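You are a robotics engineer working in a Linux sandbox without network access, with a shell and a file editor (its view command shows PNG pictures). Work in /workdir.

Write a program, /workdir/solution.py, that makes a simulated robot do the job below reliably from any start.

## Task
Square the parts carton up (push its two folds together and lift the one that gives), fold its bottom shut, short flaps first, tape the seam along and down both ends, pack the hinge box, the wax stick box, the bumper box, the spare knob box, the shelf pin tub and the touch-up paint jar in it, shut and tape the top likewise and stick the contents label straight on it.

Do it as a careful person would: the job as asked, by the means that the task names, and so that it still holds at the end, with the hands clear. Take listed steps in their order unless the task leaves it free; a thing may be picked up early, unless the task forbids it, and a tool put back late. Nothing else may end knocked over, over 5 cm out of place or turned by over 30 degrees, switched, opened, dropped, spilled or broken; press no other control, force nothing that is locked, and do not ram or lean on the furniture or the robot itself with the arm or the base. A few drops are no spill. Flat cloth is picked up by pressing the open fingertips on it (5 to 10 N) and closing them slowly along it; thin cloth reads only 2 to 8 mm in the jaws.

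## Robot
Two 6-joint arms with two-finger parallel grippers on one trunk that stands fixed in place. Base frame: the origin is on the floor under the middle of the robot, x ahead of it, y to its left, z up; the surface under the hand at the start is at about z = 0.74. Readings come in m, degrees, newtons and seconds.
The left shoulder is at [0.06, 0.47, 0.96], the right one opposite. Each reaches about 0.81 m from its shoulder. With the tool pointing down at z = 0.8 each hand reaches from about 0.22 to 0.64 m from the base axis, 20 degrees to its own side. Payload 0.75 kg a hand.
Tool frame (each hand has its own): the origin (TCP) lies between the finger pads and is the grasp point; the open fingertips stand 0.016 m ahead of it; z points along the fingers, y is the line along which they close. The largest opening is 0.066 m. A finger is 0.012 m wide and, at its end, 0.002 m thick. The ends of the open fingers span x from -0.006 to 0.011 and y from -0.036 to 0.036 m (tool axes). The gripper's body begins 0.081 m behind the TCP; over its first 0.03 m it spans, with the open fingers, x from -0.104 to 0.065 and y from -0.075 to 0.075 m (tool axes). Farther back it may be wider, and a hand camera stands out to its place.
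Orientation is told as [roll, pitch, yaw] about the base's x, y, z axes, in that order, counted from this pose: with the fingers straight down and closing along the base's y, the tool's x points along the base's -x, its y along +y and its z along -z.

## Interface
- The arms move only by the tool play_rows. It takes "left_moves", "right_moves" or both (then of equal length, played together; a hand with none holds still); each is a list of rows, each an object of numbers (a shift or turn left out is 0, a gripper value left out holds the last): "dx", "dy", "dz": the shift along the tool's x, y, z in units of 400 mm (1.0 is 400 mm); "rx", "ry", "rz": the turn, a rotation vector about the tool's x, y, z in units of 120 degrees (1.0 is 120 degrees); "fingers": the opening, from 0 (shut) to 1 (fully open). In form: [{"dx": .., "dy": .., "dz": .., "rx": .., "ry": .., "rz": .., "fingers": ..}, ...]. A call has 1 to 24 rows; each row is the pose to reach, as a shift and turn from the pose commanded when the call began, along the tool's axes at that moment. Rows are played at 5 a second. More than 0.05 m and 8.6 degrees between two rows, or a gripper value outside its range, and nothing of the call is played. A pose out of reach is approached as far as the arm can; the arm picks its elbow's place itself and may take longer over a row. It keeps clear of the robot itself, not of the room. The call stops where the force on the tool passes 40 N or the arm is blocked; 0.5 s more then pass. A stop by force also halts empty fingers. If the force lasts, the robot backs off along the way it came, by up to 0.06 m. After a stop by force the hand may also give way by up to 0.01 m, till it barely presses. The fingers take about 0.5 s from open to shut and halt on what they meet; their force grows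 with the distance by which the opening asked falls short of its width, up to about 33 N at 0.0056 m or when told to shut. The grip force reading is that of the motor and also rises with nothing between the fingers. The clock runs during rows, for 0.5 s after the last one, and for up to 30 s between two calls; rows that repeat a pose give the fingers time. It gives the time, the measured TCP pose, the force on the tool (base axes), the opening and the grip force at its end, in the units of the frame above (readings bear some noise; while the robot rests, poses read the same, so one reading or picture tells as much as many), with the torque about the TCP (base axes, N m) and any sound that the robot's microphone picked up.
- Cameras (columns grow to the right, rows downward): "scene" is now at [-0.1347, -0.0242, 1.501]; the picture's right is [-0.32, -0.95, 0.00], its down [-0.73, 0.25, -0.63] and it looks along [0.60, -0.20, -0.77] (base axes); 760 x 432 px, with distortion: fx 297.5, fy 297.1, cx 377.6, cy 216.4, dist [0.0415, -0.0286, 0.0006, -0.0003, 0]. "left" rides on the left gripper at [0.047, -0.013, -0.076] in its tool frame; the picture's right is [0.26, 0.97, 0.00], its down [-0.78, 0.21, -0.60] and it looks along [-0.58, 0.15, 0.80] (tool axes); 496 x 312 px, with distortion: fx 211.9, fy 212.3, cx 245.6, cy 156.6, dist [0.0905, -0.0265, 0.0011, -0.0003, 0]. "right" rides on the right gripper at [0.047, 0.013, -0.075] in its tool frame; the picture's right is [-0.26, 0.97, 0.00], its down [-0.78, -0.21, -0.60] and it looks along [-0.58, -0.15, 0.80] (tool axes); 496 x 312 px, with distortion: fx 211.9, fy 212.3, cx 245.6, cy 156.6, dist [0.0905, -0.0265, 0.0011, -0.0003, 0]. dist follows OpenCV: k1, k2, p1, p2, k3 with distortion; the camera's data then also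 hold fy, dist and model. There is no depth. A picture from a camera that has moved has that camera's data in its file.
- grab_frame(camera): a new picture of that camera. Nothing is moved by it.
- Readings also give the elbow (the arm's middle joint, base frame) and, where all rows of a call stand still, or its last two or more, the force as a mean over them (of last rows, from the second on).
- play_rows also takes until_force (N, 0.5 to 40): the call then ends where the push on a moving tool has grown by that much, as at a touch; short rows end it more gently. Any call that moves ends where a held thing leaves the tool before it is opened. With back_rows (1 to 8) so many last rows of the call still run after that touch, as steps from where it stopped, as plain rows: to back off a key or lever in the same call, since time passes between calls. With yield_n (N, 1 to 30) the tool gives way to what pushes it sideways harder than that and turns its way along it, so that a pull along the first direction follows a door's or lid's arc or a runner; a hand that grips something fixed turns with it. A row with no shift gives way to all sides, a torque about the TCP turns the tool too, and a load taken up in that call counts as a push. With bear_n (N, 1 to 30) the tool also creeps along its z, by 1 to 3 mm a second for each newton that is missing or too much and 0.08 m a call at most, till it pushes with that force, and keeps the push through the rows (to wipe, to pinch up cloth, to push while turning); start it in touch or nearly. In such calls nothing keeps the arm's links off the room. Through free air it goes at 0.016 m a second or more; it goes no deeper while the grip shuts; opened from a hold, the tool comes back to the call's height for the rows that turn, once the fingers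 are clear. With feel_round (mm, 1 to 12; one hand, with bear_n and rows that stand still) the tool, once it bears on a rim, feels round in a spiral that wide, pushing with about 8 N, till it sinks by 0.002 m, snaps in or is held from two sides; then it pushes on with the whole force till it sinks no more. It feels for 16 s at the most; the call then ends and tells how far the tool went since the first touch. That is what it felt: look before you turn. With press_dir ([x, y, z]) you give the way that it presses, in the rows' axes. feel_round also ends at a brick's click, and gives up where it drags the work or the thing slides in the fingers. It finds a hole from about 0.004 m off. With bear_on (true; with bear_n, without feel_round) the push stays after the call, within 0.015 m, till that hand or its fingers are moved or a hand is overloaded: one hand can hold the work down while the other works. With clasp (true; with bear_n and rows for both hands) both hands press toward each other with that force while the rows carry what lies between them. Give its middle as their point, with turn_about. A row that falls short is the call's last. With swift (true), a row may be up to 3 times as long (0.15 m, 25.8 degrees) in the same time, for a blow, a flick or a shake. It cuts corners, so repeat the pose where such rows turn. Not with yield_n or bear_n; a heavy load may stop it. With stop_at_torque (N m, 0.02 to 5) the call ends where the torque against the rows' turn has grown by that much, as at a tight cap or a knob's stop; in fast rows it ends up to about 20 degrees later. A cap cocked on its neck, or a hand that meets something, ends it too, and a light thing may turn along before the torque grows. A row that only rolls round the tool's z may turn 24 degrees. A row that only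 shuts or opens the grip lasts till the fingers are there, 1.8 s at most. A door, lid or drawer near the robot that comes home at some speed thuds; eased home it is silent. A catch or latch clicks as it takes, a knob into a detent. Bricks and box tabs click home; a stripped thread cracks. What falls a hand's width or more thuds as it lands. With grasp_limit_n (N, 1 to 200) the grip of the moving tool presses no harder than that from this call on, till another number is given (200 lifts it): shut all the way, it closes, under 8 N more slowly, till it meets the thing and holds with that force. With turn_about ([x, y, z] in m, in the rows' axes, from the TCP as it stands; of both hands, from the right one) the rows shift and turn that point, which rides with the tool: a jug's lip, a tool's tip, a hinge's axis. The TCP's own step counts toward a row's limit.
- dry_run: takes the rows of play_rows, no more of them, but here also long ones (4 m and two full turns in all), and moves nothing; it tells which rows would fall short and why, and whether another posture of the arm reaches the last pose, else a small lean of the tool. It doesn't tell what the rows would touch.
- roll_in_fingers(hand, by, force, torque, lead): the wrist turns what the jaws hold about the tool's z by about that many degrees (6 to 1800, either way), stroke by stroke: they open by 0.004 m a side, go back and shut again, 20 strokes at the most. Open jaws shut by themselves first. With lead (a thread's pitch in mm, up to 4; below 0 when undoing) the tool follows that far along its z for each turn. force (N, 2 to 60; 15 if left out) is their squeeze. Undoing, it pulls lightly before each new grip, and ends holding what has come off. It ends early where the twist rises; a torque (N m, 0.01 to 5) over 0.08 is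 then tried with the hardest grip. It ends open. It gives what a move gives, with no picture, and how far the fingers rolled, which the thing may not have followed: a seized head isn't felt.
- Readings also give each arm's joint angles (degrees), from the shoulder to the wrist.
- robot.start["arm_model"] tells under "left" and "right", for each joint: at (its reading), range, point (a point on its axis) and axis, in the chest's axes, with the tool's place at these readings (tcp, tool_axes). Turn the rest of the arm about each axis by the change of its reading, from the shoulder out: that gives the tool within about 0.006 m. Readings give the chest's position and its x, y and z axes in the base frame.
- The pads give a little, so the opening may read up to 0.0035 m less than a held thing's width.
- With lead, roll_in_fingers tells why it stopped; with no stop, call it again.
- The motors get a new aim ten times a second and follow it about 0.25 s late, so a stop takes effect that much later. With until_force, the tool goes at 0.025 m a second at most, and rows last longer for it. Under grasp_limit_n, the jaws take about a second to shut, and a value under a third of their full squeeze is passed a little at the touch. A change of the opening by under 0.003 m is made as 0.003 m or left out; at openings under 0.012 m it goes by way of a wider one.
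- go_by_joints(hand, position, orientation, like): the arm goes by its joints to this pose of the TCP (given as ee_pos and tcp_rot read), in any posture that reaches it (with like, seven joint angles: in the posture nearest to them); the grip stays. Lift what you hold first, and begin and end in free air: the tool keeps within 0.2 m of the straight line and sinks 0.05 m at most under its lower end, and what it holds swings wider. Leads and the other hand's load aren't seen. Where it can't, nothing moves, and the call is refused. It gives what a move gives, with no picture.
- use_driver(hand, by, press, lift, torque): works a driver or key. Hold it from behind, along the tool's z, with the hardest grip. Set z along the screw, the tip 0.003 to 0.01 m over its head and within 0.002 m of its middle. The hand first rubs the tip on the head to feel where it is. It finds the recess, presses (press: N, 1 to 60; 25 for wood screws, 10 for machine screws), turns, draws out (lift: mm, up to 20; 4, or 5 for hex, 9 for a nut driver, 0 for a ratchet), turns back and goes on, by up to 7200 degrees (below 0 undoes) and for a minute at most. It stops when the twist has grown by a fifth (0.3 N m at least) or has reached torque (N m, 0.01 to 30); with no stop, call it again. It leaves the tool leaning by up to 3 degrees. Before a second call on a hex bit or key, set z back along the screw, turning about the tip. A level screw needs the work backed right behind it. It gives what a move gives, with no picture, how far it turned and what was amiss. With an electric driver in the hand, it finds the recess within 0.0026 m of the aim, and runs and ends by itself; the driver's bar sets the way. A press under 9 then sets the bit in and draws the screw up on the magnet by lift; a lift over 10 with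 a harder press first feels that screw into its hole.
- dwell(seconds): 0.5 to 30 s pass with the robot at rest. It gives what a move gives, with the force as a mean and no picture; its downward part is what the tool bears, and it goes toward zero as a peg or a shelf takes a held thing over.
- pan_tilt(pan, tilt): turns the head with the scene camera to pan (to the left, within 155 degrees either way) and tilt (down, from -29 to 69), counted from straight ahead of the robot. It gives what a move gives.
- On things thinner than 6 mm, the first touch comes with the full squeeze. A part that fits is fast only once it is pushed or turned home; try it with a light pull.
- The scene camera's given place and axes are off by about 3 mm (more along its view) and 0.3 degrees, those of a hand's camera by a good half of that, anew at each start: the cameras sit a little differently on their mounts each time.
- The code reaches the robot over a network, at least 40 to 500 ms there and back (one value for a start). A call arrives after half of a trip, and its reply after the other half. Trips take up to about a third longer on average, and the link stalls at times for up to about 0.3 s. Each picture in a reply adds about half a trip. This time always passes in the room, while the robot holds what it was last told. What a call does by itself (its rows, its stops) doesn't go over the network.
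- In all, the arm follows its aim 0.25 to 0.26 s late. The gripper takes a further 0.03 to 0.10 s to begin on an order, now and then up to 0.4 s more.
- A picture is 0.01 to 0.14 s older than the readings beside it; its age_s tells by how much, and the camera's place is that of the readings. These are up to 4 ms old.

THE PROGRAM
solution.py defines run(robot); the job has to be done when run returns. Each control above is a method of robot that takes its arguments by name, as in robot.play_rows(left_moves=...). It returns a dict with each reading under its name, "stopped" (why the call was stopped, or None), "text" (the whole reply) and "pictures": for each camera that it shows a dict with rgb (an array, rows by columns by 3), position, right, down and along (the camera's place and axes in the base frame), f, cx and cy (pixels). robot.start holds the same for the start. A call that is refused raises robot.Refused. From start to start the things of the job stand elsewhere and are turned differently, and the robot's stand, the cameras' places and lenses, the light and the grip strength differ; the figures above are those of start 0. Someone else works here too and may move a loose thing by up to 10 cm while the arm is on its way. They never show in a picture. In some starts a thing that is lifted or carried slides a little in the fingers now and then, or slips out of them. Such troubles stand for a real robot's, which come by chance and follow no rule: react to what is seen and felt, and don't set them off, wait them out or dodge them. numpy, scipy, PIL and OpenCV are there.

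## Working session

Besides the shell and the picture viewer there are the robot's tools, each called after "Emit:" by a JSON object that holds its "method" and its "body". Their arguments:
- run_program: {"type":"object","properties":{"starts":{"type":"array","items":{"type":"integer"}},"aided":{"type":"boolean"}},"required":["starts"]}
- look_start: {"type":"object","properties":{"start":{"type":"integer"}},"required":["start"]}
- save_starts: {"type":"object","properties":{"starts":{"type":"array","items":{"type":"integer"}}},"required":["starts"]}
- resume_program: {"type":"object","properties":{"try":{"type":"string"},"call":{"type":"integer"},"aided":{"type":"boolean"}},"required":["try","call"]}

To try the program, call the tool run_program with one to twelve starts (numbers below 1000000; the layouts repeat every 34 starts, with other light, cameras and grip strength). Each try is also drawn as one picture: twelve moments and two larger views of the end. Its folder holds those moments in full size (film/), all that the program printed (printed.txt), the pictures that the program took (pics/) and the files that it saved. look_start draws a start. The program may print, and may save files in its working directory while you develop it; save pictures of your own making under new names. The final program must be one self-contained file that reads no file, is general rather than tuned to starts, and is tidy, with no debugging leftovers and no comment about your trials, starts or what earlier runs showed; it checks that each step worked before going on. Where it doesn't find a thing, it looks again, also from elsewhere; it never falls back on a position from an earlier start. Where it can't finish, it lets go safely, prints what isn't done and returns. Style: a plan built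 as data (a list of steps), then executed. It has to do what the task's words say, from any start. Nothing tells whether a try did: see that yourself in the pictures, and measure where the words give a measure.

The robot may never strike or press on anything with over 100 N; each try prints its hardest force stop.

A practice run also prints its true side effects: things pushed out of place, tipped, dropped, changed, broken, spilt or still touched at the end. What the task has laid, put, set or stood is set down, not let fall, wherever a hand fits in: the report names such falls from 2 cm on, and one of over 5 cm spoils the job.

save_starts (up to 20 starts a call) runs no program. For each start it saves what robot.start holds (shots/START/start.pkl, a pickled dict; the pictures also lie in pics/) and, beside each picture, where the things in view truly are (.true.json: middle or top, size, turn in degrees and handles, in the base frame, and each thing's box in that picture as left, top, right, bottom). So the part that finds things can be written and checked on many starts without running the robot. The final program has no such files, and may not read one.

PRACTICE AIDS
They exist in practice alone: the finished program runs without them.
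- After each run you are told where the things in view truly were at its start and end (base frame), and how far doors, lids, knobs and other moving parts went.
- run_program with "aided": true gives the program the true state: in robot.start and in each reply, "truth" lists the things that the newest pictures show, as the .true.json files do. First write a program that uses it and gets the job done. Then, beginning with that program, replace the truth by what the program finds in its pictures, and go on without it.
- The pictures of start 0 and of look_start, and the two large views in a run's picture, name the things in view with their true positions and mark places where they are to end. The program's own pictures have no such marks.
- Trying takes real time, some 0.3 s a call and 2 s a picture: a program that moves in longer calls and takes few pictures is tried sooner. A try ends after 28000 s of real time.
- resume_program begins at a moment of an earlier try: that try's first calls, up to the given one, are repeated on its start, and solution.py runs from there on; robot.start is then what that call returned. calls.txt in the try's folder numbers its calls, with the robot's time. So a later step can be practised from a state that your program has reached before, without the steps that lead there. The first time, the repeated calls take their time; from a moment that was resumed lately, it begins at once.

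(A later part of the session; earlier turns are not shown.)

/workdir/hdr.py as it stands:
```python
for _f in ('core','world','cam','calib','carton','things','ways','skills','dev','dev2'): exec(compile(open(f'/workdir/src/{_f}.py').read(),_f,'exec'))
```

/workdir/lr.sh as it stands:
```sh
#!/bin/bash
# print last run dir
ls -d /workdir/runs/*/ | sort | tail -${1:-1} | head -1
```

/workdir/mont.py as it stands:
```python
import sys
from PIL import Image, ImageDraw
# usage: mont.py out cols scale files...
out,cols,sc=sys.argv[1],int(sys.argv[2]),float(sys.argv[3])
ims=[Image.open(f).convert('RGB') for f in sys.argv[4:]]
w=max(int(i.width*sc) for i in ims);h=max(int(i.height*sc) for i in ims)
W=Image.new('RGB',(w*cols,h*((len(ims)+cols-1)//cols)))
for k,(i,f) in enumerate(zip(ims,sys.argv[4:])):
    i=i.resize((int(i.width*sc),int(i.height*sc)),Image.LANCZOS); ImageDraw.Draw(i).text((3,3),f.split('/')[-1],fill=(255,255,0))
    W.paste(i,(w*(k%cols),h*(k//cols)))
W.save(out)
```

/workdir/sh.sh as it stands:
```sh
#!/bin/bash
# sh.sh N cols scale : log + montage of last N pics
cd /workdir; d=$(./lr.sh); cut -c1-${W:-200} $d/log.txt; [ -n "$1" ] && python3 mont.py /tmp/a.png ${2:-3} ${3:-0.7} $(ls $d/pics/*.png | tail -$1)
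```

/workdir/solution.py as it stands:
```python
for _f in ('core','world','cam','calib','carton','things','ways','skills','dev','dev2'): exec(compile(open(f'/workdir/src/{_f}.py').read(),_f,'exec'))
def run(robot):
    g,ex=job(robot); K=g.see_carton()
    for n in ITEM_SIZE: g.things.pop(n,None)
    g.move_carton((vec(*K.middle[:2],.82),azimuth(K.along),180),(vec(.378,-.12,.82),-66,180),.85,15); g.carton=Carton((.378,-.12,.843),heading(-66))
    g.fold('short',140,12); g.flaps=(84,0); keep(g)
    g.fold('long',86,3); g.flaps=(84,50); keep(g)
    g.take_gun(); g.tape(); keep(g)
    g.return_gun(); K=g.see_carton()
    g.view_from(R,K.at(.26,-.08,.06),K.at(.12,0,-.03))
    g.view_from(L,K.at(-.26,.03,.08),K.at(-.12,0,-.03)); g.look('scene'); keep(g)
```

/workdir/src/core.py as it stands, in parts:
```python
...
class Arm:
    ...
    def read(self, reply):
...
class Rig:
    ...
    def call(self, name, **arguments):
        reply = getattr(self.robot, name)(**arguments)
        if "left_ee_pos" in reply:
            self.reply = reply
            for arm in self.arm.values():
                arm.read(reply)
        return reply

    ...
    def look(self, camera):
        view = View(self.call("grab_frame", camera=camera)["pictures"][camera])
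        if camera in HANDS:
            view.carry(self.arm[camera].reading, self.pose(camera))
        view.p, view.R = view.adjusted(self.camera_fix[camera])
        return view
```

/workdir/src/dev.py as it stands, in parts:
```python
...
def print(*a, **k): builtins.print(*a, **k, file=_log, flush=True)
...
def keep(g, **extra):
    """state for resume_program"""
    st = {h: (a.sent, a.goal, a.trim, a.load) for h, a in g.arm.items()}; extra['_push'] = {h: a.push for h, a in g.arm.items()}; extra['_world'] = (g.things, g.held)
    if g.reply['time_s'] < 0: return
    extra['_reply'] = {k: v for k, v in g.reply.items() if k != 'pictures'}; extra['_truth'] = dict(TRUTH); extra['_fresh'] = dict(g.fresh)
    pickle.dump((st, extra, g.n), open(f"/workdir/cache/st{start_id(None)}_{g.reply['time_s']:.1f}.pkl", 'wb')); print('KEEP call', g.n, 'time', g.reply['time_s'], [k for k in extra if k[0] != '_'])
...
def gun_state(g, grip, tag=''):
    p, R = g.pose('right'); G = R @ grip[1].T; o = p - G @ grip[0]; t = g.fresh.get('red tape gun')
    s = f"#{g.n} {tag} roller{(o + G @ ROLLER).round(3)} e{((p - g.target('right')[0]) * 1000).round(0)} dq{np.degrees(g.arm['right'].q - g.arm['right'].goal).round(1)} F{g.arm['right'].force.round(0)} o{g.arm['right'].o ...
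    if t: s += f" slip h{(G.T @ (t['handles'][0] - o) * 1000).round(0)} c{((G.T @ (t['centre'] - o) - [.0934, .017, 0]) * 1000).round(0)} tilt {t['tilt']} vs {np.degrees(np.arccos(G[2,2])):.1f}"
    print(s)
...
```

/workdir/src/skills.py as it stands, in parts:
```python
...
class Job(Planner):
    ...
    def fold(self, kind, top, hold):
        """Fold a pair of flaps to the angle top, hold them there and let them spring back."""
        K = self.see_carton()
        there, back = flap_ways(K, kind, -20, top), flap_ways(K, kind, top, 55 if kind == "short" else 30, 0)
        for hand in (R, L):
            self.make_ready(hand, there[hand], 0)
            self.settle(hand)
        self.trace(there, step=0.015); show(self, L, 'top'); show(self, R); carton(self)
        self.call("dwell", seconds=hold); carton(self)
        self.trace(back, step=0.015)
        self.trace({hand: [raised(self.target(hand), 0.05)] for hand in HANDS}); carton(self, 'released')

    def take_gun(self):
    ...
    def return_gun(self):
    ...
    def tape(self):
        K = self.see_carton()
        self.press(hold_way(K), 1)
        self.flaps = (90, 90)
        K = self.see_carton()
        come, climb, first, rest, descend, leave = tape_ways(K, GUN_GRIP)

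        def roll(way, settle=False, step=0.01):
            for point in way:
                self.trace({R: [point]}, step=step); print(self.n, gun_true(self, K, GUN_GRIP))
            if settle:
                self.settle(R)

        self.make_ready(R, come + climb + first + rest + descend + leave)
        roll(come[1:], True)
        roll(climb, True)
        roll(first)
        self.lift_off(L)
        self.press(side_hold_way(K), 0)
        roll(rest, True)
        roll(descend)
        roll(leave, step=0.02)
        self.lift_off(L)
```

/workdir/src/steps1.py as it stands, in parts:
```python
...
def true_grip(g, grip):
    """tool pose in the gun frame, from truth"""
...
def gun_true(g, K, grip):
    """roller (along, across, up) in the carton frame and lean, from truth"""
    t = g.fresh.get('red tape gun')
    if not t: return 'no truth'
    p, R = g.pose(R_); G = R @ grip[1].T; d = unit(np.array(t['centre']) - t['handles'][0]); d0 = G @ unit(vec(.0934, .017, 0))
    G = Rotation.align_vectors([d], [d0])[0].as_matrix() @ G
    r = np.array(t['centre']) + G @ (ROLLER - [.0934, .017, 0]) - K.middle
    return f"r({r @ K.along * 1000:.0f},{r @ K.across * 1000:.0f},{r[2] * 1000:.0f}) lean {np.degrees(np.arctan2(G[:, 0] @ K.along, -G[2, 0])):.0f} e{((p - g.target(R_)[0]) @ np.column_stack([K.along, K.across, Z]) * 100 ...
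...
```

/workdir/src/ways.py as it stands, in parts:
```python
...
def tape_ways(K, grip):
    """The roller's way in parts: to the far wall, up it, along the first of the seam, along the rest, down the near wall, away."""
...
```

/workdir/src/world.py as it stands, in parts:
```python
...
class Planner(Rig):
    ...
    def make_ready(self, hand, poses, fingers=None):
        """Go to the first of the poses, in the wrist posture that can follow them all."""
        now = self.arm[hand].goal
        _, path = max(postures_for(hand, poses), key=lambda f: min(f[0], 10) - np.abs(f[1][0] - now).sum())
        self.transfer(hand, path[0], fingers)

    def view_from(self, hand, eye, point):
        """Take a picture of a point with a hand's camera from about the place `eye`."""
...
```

View /tmp/a.png

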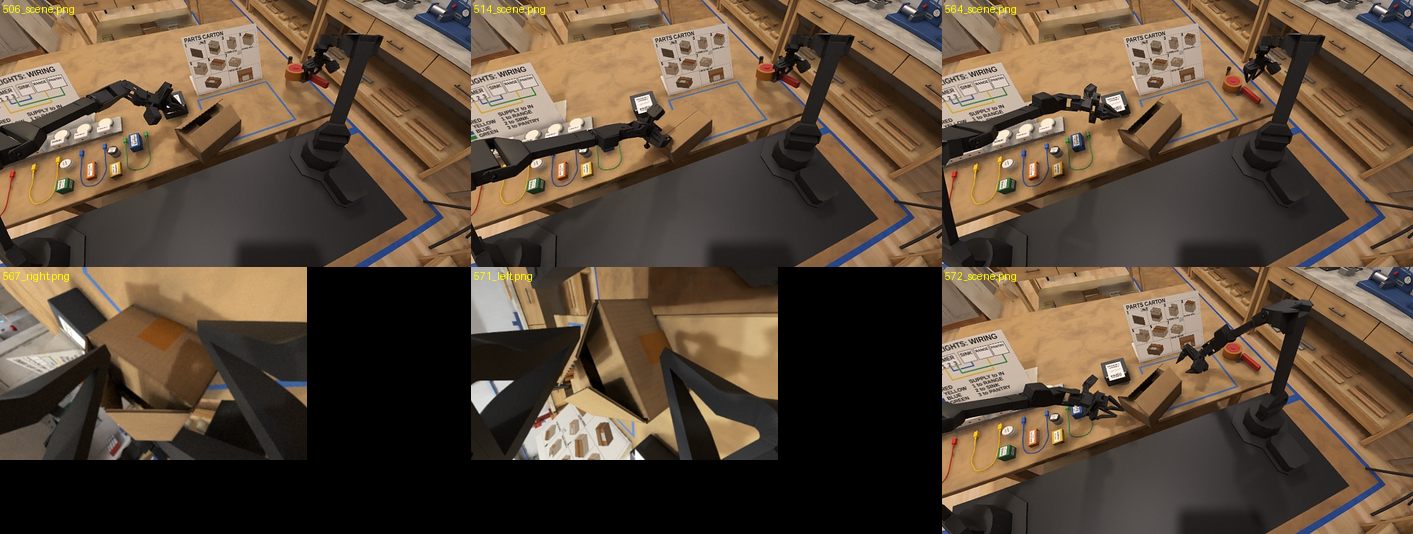

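```bash
cd /workdir; grep -n " 895.6 s\| 866.2 s" runs/069_start0/calls.txt; cat > solution.py < hdr.py; cat >> solution.py <<'E'
def run(robot):
    g,ex=job(robot); g.flaps=(84,50); g.see_carton()
    for rep in range(2):
        g.take_gun()
        for k in range(4):
            g.look(R); gun_state(g,GUN_GRIP,f"t={g.reply['time_s']}"); g.call('dwell',seconds=5)
        g.return_gun(); g.look(R); print(TRUTH['red tape gun'])
E
python3 mock.py 0 895.6
```

```text
416:416 866.2 s play_rows
430:430 895.6 s play_rows
mock ok
```

Emit:
{"method": "resume_program", "body": {"try": "069_start0", "call": 430, "aided": true}}

```text
start 0: the program ran to its end; ended at 996 s after 51 calls; force stops 0; side effects: none; picture: runs/070_start0/film.png
truly, at the start (base frame, m): hinge box middle [0.308, 0.049, 0.76], turned 97.0 degrees; parts carton inside top [0.425, -0.26, 0.828], turned -90.0 degrees; wax stick box middle [0.345, -0.045, 0.751], turned -89.0 degrees; bumper box middle [0.424, 0.112, 0.75], turned 159.0 degrees; spare knob box middle [0.42, -0.045, 0.76], turned -89.0 degrees; shelf pin tub middle [0.502, 0.003, 0.757], turned 146.0 degrees; touch-up paint jar middle [0.414, 0.019, 0.761], turned -159.0 degrees; contents label middle [0.59, 0.005, 0.815], turned -90.0 degrees; parts carton front bottom flap middle [0.376, -0.26, 0.742], turned to 0.0 degrees (shut 90.0, open 0.0); parts carton left bottom flap middle [0.38, -0.225, 0.749], turned to 0.0 degrees (shut 90.0, open 0.0); parts carton back bottom flap middle [0.376, -0.43, 0.752], turned to 0.0 degrees (shut 90.0, open 0.0); parts carton left wall middle [0.47, -0.225, 0.749], turned to 2.0 degrees (shut 90.0, open 0.0); parts carton back wall middle [0.47, -0.43, 0.752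], turned to 178.0 degrees (shut 90.0, open 0.0); parts carton left top flap middle [0.56, -0.225, 0.749], turned to 0.0 degrees (shut 90.0, open 0.0); parts carton front top flap middle [0.564, -0.26, 0.742], turned to 0.0 degrees (shut 90.0, open 0.0); parts carton back top flap middle [0.564, -0.43, 0.752], turned to 0.0 degrees (shut 90.0, open 0.0)
truly, at the end (base frame, m): parts carton middle [0.454, -0.081, 0.792], turned -65.0 degrees; hinge box middle [0.464, 0.218, 0.76], turned 180.0 degrees; wax stick box middle [0.393, 0.407, 0.751], turned 1.0 degrees; bumper box middle [0.358, 0.311, 0.75], turned -179.0 degrees; spare knob box middle [0.355, 0.499, 0.76], turned 0.0 degrees; shelf pin tub middle [0.456, 0.499, 0.757], turned -165.0 degrees; touch-up paint jar middle [0.446, 0.31, 0.761], turned -106.0 degrees; contents label middle [0.59, 0.005, 0.815], turned -90.0 degrees; red tape gun middle [0.495, -0.682, 0.769], turned 8.0 degrees; parts carton front top flap middle [0.425, -0.094, 0.872], turned to 47.4 degrees (shut 90.0, open 0.0); parts carton left top flap middle [0.343, -0.046, 0.841], turned to 87.3 degrees (shut 90.0, open 0.0); parts carton back top flap middle [0.326, -0.14, 0.872], turned to 48.5 degrees (shut 90.0, open 0.0); parts carton left wall middle [0.324, -0.007, 0.792], turned to 89.7 degrees (shut 90.0, open 0.0); parts carton right top flap middle [0.408, -0.189, 0.841], turned to 87.3 degrees (shut 90.0, open 0.0); parts carton front bottom flap middle [0.415, -0.099, 0.742], turned to 90.0 degrees (shut 90.0, open 0.0); parts carton back wall middle [0.296, -0.154, 0.792], turned to 90.3 degrees (shut 90.0, open 0.0)
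truly, parts that move: parts carton front bottom flap turns from 90 (shut) to 0 (open) degrees: 0 at the start, 0 to 90.1 on the way, 90 at the end; parts carton left bottom flap turns from 90 (shut) to 0 (open) degrees: 0 at the start, 0 to 89.9 on the way, 89.7 at the end; parts carton back bottom flap turns from 90 (shut) to 0 (open) degrees: 0 at the start, 0 to 0 on the way, 0 at the end; parts carton left wall turns from 90 (shut) to 0 (open) degrees: 2 at the start, 2 to 89.7 on the way, 89.7 at the end; parts carton back wall turns from 90 (shut) to 0 (open) degrees: 178 at the start, 90.3 to 178 on the way, 90.3 at the end; parts carton left top flap turns from 90 (shut) to 0 (open) degrees: 0 at the start, 0 to 138.5 on the way, 87.3 at the end; parts carton front top flap turns from 90 (shut) to 0 (open) degrees: 0 at the start, 0 to 84.5 on the way, 47.4 at the end; parts carton back top flap turns from 90 (shut) to 0 (open) degrees: 0 at the start, 0 to 86.2 on the way, 48.5 at the end
```

```bash
cd /workdir; W=220 ./sh.sh 12 4 0.6 | sed 's/dq\[[^]]*\]//' 
```

```text
   box c[ 0.375 -0.117  0.792] u[ 0.42 -0.91  0.  ] a[-0. -0.  1.] th90 n9 res2.6
  gun 0.0218
#190 t=917.6 roller[ 0.642 -0.707  0.867] e[-1. -1. -2.]  F[ 1. -2. -7.] o0.0218 slip h[ 1.  0. -2.] c[ 1.  1. -3.] tilt 0 vs 0.1
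#192 t=923.3 roller[ 0.643 -0.707  0.868] e[-0. -1. -1.]  F[ 2. -2. -5.] o0.0218 slip h[ 0.  1. -2.] c[ 1.  1. -3.] tilt 0 vs 0.1
#194 t=928.9 roller[ 0.643 -0.707  0.869] e[ 0. -1. -1.]  F[ 3. -1. -6.] o0.0218 slip h[ 1.  1. -1.] c[ 0.  1. -2.] tilt 0 vs 0.2
#196 t=934.6 roller[ 0.643 -0.708  0.87 ] e[ 0. -1.  0.]  F[-1.  1. -7.] o0.0218 slip h[ 1.  0. -1.] c[ 1.  1. -2.] tilt 0 vs 0.2
{'name': 'red tape gun', 'centre': [0.497, -0.682, 0.769], 'size': [0.307, 0.125, 0.058], 'yaw': 10.0, 'tilt': 0, 'foot_top_z': [0.74, 0.798], 'handles': [[0.408, -0.716, 0.769]]}
  gun 0.0218
#213 t=960.4 roller[ 0.648 -0.711  0.86 ] e[ 2. -2. -8.]  F[-3.  2. -8.] o0.0218 slip h[1. 1. 3.] c[1. 0. 2.] tilt 0 vs 0.6
#215 t=966.1 roller[ 0.649 -0.711  0.862] e[ 3. -2. -6.]  F[-0.  0. -6.] o0.0218 slip h[0. 1. 2.] c[0. 0. 2.] tilt 0 vs 0.4
#217 t=971.9 roller[ 0.649 -0.712  0.864] e[ 3. -3. -5.]  F[ 1. -0. -6.] o0.0218 slip h[ 1. -0.  2.] c[1. 1. 2.] tilt 0 vs 0.3
#219 t=977.5 roller[ 0.65  -0.712  0.865] e[ 4. -3. -4.]  F[ 1. -0. -5.] o0.0218 slip h[1. 0. 3.] c[1. 1. 2.] tilt 0 vs 0.2
{'name': 'red tape gun', 'centre': [0.495, -0.682, 0.769], 'size': [0.307, 0.125, 0.058], 'yaw': 8.0, 'tilt': 0, 'foot_top_z': [0.74, 0.798], 'handles': [[0.405, -0.711, 0.769]]}
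```

View /tmp/a.png

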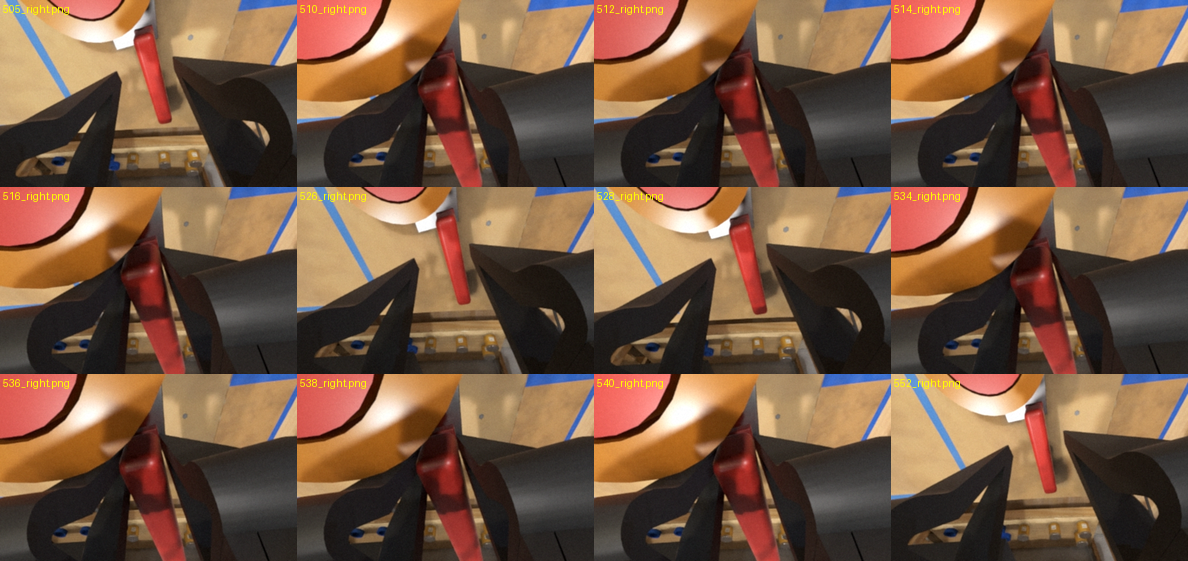

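```bash
cd /workdir; cat > solution.py < hdr.py; cat >> solution.py <<'E'
def run(robot):
    g,ex=job(robot); g.flaps=(84,50); K=g.see_carton()
    f0=g.send
    def send(poses,*a,**k):
        t=g.reply['time_s']; r=f0(poses,*a,**k)
        if g.held[R] is not None and R in poses: dt=g.reply['time_s']-t; g.look(R); gun_state(g,GUN_GRIP,f"rows {len(poses[R])} dt {dt:.1f} q{np.degrees(g.arm[R].goal).round()}")
        return r
    g.send=send
    for rep in range(3):
        g.take_gun(); W=sum(tape_ways(K,GUN_GRIP),[]); W[0]=(W[0][0]+.02*K.along,*W[0][1:])
        g.make_ready(R,W); print('ready')
        g.return_gun(); g.look(R); print(TRUTH['red tape gun']['handles'],TRUTH['red tape gun']['yaw'])
E
python3 mock.py 0 895.6
```

```text
mock ok
```

Emit:
{"method": "resume_program", "body": {"try": "069_start0", "call": 430, "aided": true}}

```text
start 0: the program ran to its end; ended at 1036 s after 111 calls; force stops 0; side effects: none; picture: runs/071_start0/film.png
truly, at the start (base frame, m): hinge box middle [0.308, 0.049, 0.76], turned 97.0 degrees; parts carton inside top [0.425, -0.26, 0.828], turned -90.0 degrees; wax stick box middle [0.345, -0.045, 0.751], turned -89.0 degrees; bumper box middle [0.424, 0.112, 0.75], turned 159.0 degrees; spare knob box middle [0.42, -0.045, 0.76], turned -89.0 degrees; shelf pin tub middle [0.502, 0.003, 0.757], turned 146.0 degrees; touch-up paint jar middle [0.414, 0.019, 0.761], turned -159.0 degrees; contents label middle [0.59, 0.005, 0.815], turned -90.0 degrees; parts carton front bottom flap middle [0.376, -0.26, 0.742], turned to 0.0 degrees (shut 90.0, open 0.0); parts carton left bottom flap middle [0.38, -0.225, 0.749], turned to 0.0 degrees (shut 90.0, open 0.0); parts carton back bottom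 flap middle [0.376, -0.43, 0.752], turned to 0.0 degrees (shut 90.0, open 0.0); parts carton left wall middle [0.47, -0.225, 0.749], turned to 2.0 degrees (shut 90.0, open 0.0); parts carton back wall middle [0.47, -0.43, 0.752], turned to 178.0 degrees (shut 90.0, open 0.0); parts carton left top flap middle [0.56, -0.225, 0.749], turned to 0.0 degrees (shut 90.0, open 0.0); parts carton front top flap middle [0.564, -0.26, 0.742], turned to 0.0 degrees (shut 90.0, open 0.0); parts carton back top flap middle [0.564, -0.43, 0.752], turned to 0.0 degrees (shut 90.0, open 0.0)
truly, at the end (base frame, m): parts carton middle [0.454, -0.081, 0.792], turned -65.0 degrees; hinge box middle [0.464, 0.218, 0.76], turned 180.0 degrees; wax stick box middle [0.393, 0.407, 0.751], turned 1.0 degrees; bumper box middle [0.358, 0.311, 0.75], turned -179.0 degrees; spare knob box middle [0.355, 0.499, 0.76], turned 0.0 degrees; shelf pin tub middle [0.456, 0.499, 0.757], turned -165.0 degrees; touch-up paint jar middle [0.446, 0.31, 0.761], turned -106.0 degrees; contents label middle [0.59, 0.005, 0.815], turned -90.0 degrees; red tape gun middle [0.499, -0.681, 0.769], turned 12.0 degrees; parts carton front top flap middle [0.425, -0.094, 0.872], turned to 47.4 degrees (shut 90.0, open 0.0); parts carton left top flap middle [0.343, -0.046, 0.841], turned to 87.3 degrees (shut 90.0, open 0.0); parts carton back top flap middle [0.326, -0.14, 0.872], turned to 48.5 degrees (shut 90.0, open 0.0); parts carton left wall middle [0.324, -0.007, 0.792], turned to 89.7 degrees (shut 90.0, open 0.0); parts carton right top flap middle [0.408, -0.189, 0.841], turned to 87.3 degrees (shut 90.0, open 0.0); parts carton back wall middle [0.296, -0.154, 0.792], turned to 90.3 degrees (shut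 90.0, open 0.0); label feeder middle [0.616, 0.005, 0.777], turned -90.0 degrees
truly, parts that move: parts carton front bottom flap turns from 90 (shut) to 0 (open) degrees: 0 at the start, 0 to 90 on the way, 90 at the end; parts carton left bottom flap turns from 90 (shut) to 0 (open) degrees: 0 at the start, 0 to 0 on the way, 0 at the end; parts carton back bottom flap turns from 90 (shut) to 0 (open) degrees: 0 at the start, 0 to 0 on the way, 0 at the end; parts carton left wall turns from 90 (shut) to 0 (open) degrees: 2 at the start, 2 to 89.7 on the way, 89.7 at the end; parts carton back wall turns from 90 (shut) to 0 (open) degrees: 178 at the start, 90.3 to 178 on the way, 90.3 at the end; parts carton left top flap turns from 90 (shut) to 0 (open) degrees: 0 at the start, 0 to 87.3 on the way, 87.3 at the end; parts carton front top flap turns from 90 (shut) to 0 (open) degrees: 0 at the start, 0 to 47.4 on the way, 47.4 at the end; parts carton back top flap turns from 90 (shut) to 0 (open) degrees: 0 at the start, 0 to 48.5 on the way, 48.5 at the end
```

```bash
cd /workdir; W=260 ./sh.sh | sed 's/dq\[[^]]*\]//; s/roller\[[^]]*\]//; s/ F\[[^]]*\]//; s/  */ /g' 
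```

```text
 box c[ 0.375 -0.117 0.792] u[ 0.42 -0.91 0. ] a[-0. 0. 1.] th90 n9 res2.7
 gun 0.0218
#190 rows 7 dt 2.0 q[-30. 29. 87. 0. 64. 140.] e[-0. -1. -2.] o0.0218 slip h[ 1. -0. -1.] c[ 2. 1. -2.] tilt 1 vs 0.2
#192 rows 7 dt 2.5 q[-30. 3. 98. 0. 64. 140.] e[ 3. -1. 1.] o0.0218 slip h[ 2. -1. 1.] c[ 1. 0. -2.] tilt 13 vs 14.5
#194 rows 12 dt 3.1 q[-21. 2. 112. -20. 14. 120.] e[ 2. -2. -1.] o0.0218 slip h[2. 1. 4.] c[3. 2. 1.] tilt 53 vs 53.1
#197 rows 9 dt 2.4 q[ -9. -0. 130. -46. -50. 94.] e[ 4. -3. 3.] o0.0218 slip h[ 7. -0. 5.] c[7. 0. 3.] tilt 91 vs 90.3
#199 rows 8 dt 2.2 q[ -9. 37. 131. -34. -81. 66.] e[ 1. -3. 5.] o0.0218 slip h[ 7. -1. 6.] c[ 7. -1. 3.] tilt 91 vs 90.2
ready
#201 rows 8 dt 2.6 q[ -9. -0. 130. -46. -50. 94.] e[ 0. -2. 0.] o0.0218 slip h[ 7. -0. 5.] c[6. 0. 2.] tilt 91 vs 90.2
#203 rows 9 dt 2.5 q[-16. 1. 121. -32. -16. 108.] e[ 1. -3. 2.] o0.0218 slip h[5. 2. 4.] c[5. 2. 1.] tilt 73 vs 72.4
#206 rows 12 dt 3.0 q[-30. 3. 98. 0. 64. 140.] e[ 1. -1. -1.] o0.0218 slip h[ 2. -1. 1.] c[ 1. -0. -2.] tilt 13 vs 14.4
#208 rows 7 dt 2.0 q[-30. 29. 87. 0. 64. 140.] e[-0. -1. 1.] o0.0218 slip h[ 2. -0. 2.] c[ 1. 0. -3.] tilt 2 vs 0.6
#210 rows 5 dt 1.7 q[-30. 37. 90. 0. 53. 140.] e[-0. -2. 4.] o0.0218 slip h[1. 1. 1.] c[ 2. 1. -3.] tilt 2 vs 0.7
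#212 rows 3 dt 1.3 q[-30. 37. 90. 0. 53. 140.] e[-0. -2. 0.] o0.0218 slip h[2. 1. 2.] c[ 2. 1. -3.] tilt 3 vs 0.2
#214 rows 4 dt 1.5 q[-30. 39. 90. 0. 50. 140.] e[ 2. -2. 3.] o0.0218 slip h[ 1. 1. -1.] c[ 1. 1. -2.] tilt 1 vs 0.7
[[0.408, -0.715, 0.769]] 10.0
 gun 0.0218
#228 rows 7 dt 1.9 q[-30. 29. 86. 0. 65. 140.] e[ 0. 0. -6.] o0.0218 slip h[-2. 0. -1.] c[-1. 1. -1.] tilt 0 vs 0.3
#230 rows 7 dt 2.4 q[-30. 4. 98. 0. 65. 140.] e[ 2. 1. -1.] o0.0218 slip h[-1. -0. 0.] c[-0. -1. 0.] tilt 14 vs 14.2
#232 rows 12 dt 3.1 q[-21. 2. 112. -20. 15. 120.] e[ 4. 0. -3.] o0.0218 slip h[1. 3. 2.] c[1. 2. 1.] tilt 53 vs 52.7
#235 rows 9 dt 2.4 q[ -9. -0. 130. -46. -50. 94.] e[0. 2. 0.] o0.0218 slip h[4. 0. 4.] c[ 4. -1. 3.] tilt 91 vs 90.1
#237 rows 8 dt 2.2 q[ -9. 37. 131. -34. -81. 66.] e[-1. 2. -1.] o0.0218 slip h[ 4. -1. 5.] c[4. 0. 4.] tilt 90 vs 89.7
ready
#239 rows 8 dt 2.7 q[ -9. -0. 130. -46. -50. 94.] e[ 0. 2. -3.] o0.0218 slip h[4. 0. 4.] c[ 3. -0. 3.] tilt 90 vs 89.7
#241 rows 9 dt 2.5 q[-16. 1. 120. -32. -15. 108.] e[ 2. -0. -3.] o0.0218 slip h[1. 2. 4.] c[2. 2. 3.] tilt 73 vs 72.1
#244 rows 12 dt 3.0 q[-30. 4. 98. 0. 65. 140.] e[ 2. 0. -3.] o0.0218 slip h[-1. 0. 1.] c[-1. 0. -0.] tilt 14 vs 14.3
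#246 rows 7 dt 2.0 q[-30. 29. 86. 0. 65. 140.] e[ 1. -2. 1.] o0.0218 slip h[-1. 0. -1.] c[-1. 1. -2.] tilt 1 vs 0.6
#248 rows 5 dt 1.7 q[-30. 37. 89. 0. 53. 140.] e[ 1. -1. 2.] o0.0218 slip h[-1. 1. 0.] c[-1. 1. -1.] tilt 1 vs 0.4
#250 rows 3 dt 1.3 q[-30. 37. 89. 0. 53. 140.] e[-1. 1. -0.] o0.0218 slip h[-1. 1. 0.] c[-1. 1. -2.] tilt 1 vs 0.2
#252 rows 4 dt 1.5 q[-30. 40. 90. 0. 51. 140.] e[1. 2. 2.] o0.0218 slip h[-1. 1. -1.] c[-1. 2. -1.] tilt 1 vs 0.4
[[0.407, -0.712, 0.769]] 10.0
 gun 0.0218
#264 rows 7 dt 2.0 q[-30. 29. 87. 0. 64. 140.] e[-1. 2. -5.] o0.0218 slip h[ 2. -0. 7.] c[ 2. 1. -0.] tilt 5 vs 0.4
#266 rows 7 dt 2.5 q[-30. 3. 98. 0. 64. 140.] e[-1. 2. -3.] o0.0218 slip h[ 2. -0. 8.] c[ 2. -0. 0.] tilt 10 vs 14.1
#268 rows 12 dt 3.1 q[-21. 2. 112. -20. 14. 120.] e[ 2. 2. -4.] o0.0218 slip h[ 3. 2. 10.] c[3. 2. 2.] tilt 52 vs 52.7
#271 rows 9 dt 2.4 q[ -9. -0. 130. -46. -50. 94.] e[-0. 1. -2.] o0.0218 slip h[ 7. -0. 12.] c[7. 0. 4.] tilt 92 vs 89.7
#273 rows 8 dt 2.3 q[ -9. 37. 131. -34. -81. 66.] e[-3. 1. -0.] o0.0218 slip h[ 8. -0. 12.] c[ 8. -1. 4.] tilt 92 vs 89.6
ready
#275 rows 8 dt 2.6 q[ -9. -0. 130. -46. -50. 94.] e[ 2. 1. -7.] o0.0218 slip h[ 7. -1. 12.] c[7. 0. 3.] tilt 92 vs 89.5
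#277 rows 9 dt 2.5 q[-15. 1. 121. -32. -16. 108.] e[-1. 0. -2.] o0.0218 slip h[ 5. 2. 12.] c[5. 2. 3.] tilt 73 vs 72.1
#280 rows 12 dt 3.0 q[-30. 3. 98. 0. 64. 140.] e[ 1. 2. -1.] o0.0218 slip h[ 2. -1. 8.] c[ 2. 0. -0.] tilt 11 vs 14.2
#282 rows 7 dt 2.3 q[-30. 29. 87. 0. 64. 140.] e[-0. 2. 1.] o0.0218 slip h[2. 0. 8.] c[ 2. 1. -1.] tilt 5 vs 0.2
#284 rows 5 dt 1.6 q[-30. 37. 90. 0. 53. 140.] e[0. 1. 1.] o0.0218 slip h[2. 0. 8.] c[ 2. 1. -1.] tilt 5 vs 0.1
#286 rows 4 dt 1.5 q[-30. 39. 90. 0. 50. 140.] e[ 3. -1. 4.] o0.0218 slip h[1. 1. 5.] c[1. 1. 1.] tilt 2 vs 0.8
[[0.411, -0.717, 0.769]] 12.0
```

```bash
cd /workdir
python3 - <<'E'
s=open('src/skills.py').read()
s=s.replace("""        K = self.see_carton()
        come, climb, first, rest, descend, leave = tape_ways(K, GUN_GRIP)
""","""        K = self.see_carton()
        self.take_gun()
        self.make_ready(R, sum(tape_ways(K, GUN_GRIP), []))
        self.look(R); grip = true_grip(self, GUN_GRIP)
        come, climb, first, rest, descend, leave = tape_ways(K, grip)
""").replace("gun_true(self, K, GUN_GRIP)","gun_true(self, K, grip)").replace("        self.make_ready(R, come + climb + first + rest + descend + leave)\n","")
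open('src/skills.py','w').write(s)
E
cat > solution.py < hdr.py; cat >> solution.py <<'E'
def run(robot):
    g,ex=job(robot); g.flaps=(84,50)
    g.tape(); keep(g)
    g.return_gun(); K=g.see_carton()
    g.view_from(R,K.at(.26,-.08,.06),K.at(.12,0,-.03))
    g.view_from(L,K.at(-.26,.03,.08),K.at(-.12,0,-.03)); g.look('scene'); keep(g)
E
python3 mock.py 0 895.6
```

```text
   !! call 208 gap -20 margin 20
   !! call 209 gap -14 margin 36
   !! call 210 gap -14 margin 37
   !! call 211 gap -13 margin 33
   !! call 212 gap -9 margin 34Traceback (most recent call last):
  File "/workdir/mock.py", line 37, in <module>
    runpy.run_path('/workdir/solution.py')['run'](Mock(n,sys.argv[2] if len(sys.argv)>2 else None));print('mock ok')
    ~~~~~~~~~~~~~~~~~~~~~~~~~~~~~~~~~~~~~~~~~~~~~^^^^^^^^^^^^^^^^^^^^^^^^^^^^^^^^^^^^^^^^^^^^^^^^^^
  File "/workdir/solution.py", line 4, in run
    g.tape(); keep(g)
    ~~~~~~^^
  File "skills", line 133, in tape
  File "skills", line 128, in roll
  File "core", line 359, in trace
  File "core", line 165, in joints_along
<run_path>.OutOfReach: the right arm's joints cannot follow to [ 0.269 -0.314  0.927]
```

Emit:
{"method": "resume_program", "body": {"try": "069_start0", "call": 430, "aided": true}}

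```text
start 0: the program ran to its end; ended at 1041 s after 79 calls; force stops 2, the hardest at 40 N; side effects: none; picture: runs/072_start0/film.png
truly, at the start (base frame, m): hinge box middle [0.308, 0.049, 0.76], turned 97.0 degrees; parts carton inside top [0.425, -0.26, 0.828], turned -90.0 degrees; wax stick box middle [0.345, -0.045, 0.751], turned -89.0 degrees; bumper box middle [0.424, 0.112, 0.75], turned 159.0 degrees; spare knob box middle [0.42, -0.045, 0.76], turned -89.0 degrees; shelf pin tub middle [0.502, 0.003, 0.757], turned 146.0 degrees; touch-up paint jar middle [0.414, 0.019, 0.761], turned -159.0 degrees; contents label middle [0.59, 0.005, 0.815], turned -90.0 degrees; parts carton front bottom flap middle [0.376, -0.26, 0.742], turned to 0.0 degrees (shut 90.0, open 0.0); parts carton left bottom flap middle [0.38, -0.225, 0.749], turned to 0.0 degrees (shut 90.0, open 0.0); parts carton back bottom flap middle [0.376, -0.43, 0.752], turned to 0.0 degrees (shut 90.0, open 0.0); parts carton left wall middle [0.47, -0.225, 0.749], turned to 2.0 degrees (shut 90.0, open 0.0); parts carton back wall middle [0.47, -0.43, 0.752], turned to 178.0 degrees (shut 90.0, open 0.0); parts carton left top flap middle [0.56, -0.225, 0.749], turned to 0.0 degrees (shut 90.0, open 0.0); parts carton front top flap middle [0.564, -0.26, 0.742], turned to 0.0 degrees (shut 90.0, open 0.0); parts carton back top flap middle [0.564, -0.43, 0.752], turned to 0.0 degrees (shut 90.0, open 0.0)
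truly, at the end (base frame, m): parts carton middle [0.454, -0.081, 0.792], turned -65.0 degrees; hinge box middle [0.464, 0.218, 0.76], turned 180.0 degrees; wax stick box middle [0.393, 0.407, 0.751], turned 1.0 degrees; bumper box middle [0.358, 0.311, 0.75], turned -179.0 degrees; spare knob box middle [0.355, 0.499, 0.76], turned 0.0 degrees; shelf pin tub middle [0.456, 0.499, 0.757], turned -165.0 degrees; touch-up paint jar middle [0.446, 0.31, 0.761], turned -106.0 degrees; contents label middle [0.59, 0.005, 0.815], turned -90.0 degrees; parts carton right wall middle [0.427, -0.228, 0.792], turned to 89.7 degrees (shut 90.0, open 0.0); parts carton left wall middle [0.325, -0.007, 0.792], turned to 89.7 degrees (shut 90.0, open 0.0); parts carton right top flap middle [0.409, -0.189, 0.839], turned to 90.0 degrees (shut 90.0, open 0.0); parts carton left top flap middle [0.343, -0.046, 0.839], turned to 90.0 degrees (shut 90.0, open 0.0); parts carton back top flap middle [0.336, -0.136, 0.843], turned to 90.1 degrees (shut 90.0, open 0.0); parts carton front top flap middle [0.415, -0.099, 0.843], turned to 90.3 degrees (shut 90.0, open 0.0); parts carton back wall middle [0.297, -0.154, 0.792], turned to 90.3 degrees (shut 90.0, open 0.0); green light lead middle [0.396, 0.22, 0.743]
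truly, parts that move: parts carton front bottom flap turns from 90 (shut) to 0 (open) degrees: 0 at the start, 0 to 90 on the way, 90 at the end; parts carton left bottom flap turns from 90 (shut) to 0 (open) degrees: 0 at the start, 0 to 0 on the way, 0 at the end; parts carton back bottom flap turns from 90 (shut) to 0 (open) degrees: 0 at the start, 0 to 0 on the way, 0 at the end; parts carton left wall turns from 90 (shut) to 0 (open) degrees: 2 at the start, 2 to 89.7 on the way, 89.7 at the end; parts carton back wall turns from 90 (shut) to 0 (open) degrees: 178 at the start, 90.3 to 178 on the way, 90.3 at the end; parts carton left top flap turns from 90 (shut) to 0 (open) degrees: 0 at the start, 0 to 90 on the way, 90 at the end; parts carton front top flap turns from 90 (shut) to 0 (open) degrees: 0 at the start, 0 to 90.3 on the way, 90.3 at the end; parts carton back top flap turns from 90 (shut) to 0 (open) degrees: 0 at the start, 0 to 90.3 on the way, 90.1 at the end
```

```bash
cd /workdir; W=200 ./sh.sh 3 3 0.9 | sed 's/dq\[[^]]*\]//' | cut -c1-130 
```

```text
   box c[ 0.375 -0.117  0.792] u[ 0.42 -0.91  0.  ] a[-0.  0.  1.] th90 n9 res2.7
#187 press l p[ 0.339 -0.043  0.861] e[-2.  1.  1.]  F[-2.  4. 14.] o0.0655
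#187  C[0.454, -0.081, 0.792] y-65 t90 fb=90 rb=90 lt=90 bt=90 ft=90 rt=90 lw=90 
   box c[ 0.375 -0.117  0.792] u[ 0.42 -0.91  0.  ] a[-0.  0.  1.] th90 n9 res2.7
  gun 0.0218
  grip [ 0.0543  0.     -0.0107] beta 1.4
205 r(141,-0,-47) lean -60 e[ 1. -1. -3.] F[ 0.  1. -6.] o0.0218
   >> 208 ['heard: rip']
208 r(135,0,-46) lean -59 e[ 0.  1. -0.] F[ 2. -3. -7.] o0.0218
   >> 209 ['heard: rip']
209 r(135,-1,-10) lean -59 e[ 0.  0. -1.] F[ 5. -1. -5.] o0.0218
210 r(148,3,18) lean -39 e[ 1.  2. -1.] F[-0. -0. -4.] o0.0218
211 r(109,5,29) lean 0 e[2. 2. 2.] F[-0.  1. -4.] o0.0218
   >> 213 ['heard: rip']
213 r(108,-1,12) lean 0 e[ 0. -1. -1.] F[ 0. -3. -1.] o0.0218
   >> 214 ['heard: rip, rip']
214 r(31,-0,12) lean 6 e[ 0.  0. -1.] F[-1.  0. -0.] o0.0218
#221 press l p[ 0.404 -0.015  0.851] e[-2.  2. -3.]  F[-2.  3. 13.] o0.0
#221  C[0.454, -0.081, 0.792] y-65 t90 lt=90 ft=90 bt=90 lw=90 
   >> 222 ['heard: rip, rip, rip']
222 r(-105,-0,13) lean 11 e[ 2. -0. -1.] F[ 4. -3. -1.] o0.0218
223 r(-116,-0,28) lean 25 e[ 1. -2.  2.] F[ 0. -1. -4.] o0.0218
224 r(-153,-2,23) lean 56 e[ 0. -2.  8.] F[11. -6. -4.] o0.0218
225 r(-154,0,-5) lean 66 e[-2. -2. 10.] F[-4.  1. -3.] o0.0218
   >> 229 ['heard: rip']
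229 r(-136,-2,-28) lean 66 e[  2.  -2. -12.] F[ 2. -3. -7.] o0.0218
   >> 230 ['heard: rip']
230 r(-134,-1,-48) lean 67 e[ 2. -1. -1.] F[-10.   3.  -4.] o0.0218
231 r(-156,-1,-44) lean 61 e[ 3. -1.  1.] F[17. -9. -1.] o0.0218
   >> 232 ['stopped in row 4 (right hand): the force on the tool passed its limit at 40 N (the readings are from after the stop); 
232 r(-149,-11,-79) lean 57 e[-0.  0.  0.] F[16. -9. -0.] o0.0218
   >> 233 ["stopped in row 4 (right hand): the force on the tool passed its limit at 40 N (the readings are from after the stop) (
233 r(-146,-11,-89) lean 55 e[ 0. -0.  0.] F[ 16. -11.   2.] o0.0218
234 r(-165,16,32) lean 20 e[-4.  1.  3.] F[-9.  6. -6.] o0.0218
   >> 235 ['heard: snap']
235 r(-167,15,72) lean 10 e[-5. -1.  3.] F[-9.  5. -5.] o0.0218
KEEP call 236 time 1005.5 []
   box c[ 0.376 -0.118  0.792] u[ 0.42 -0.91  0.  ] a[0. 0. 1.] th90 n7 res1.7
KEEP call 258 time 1041.1 []
```

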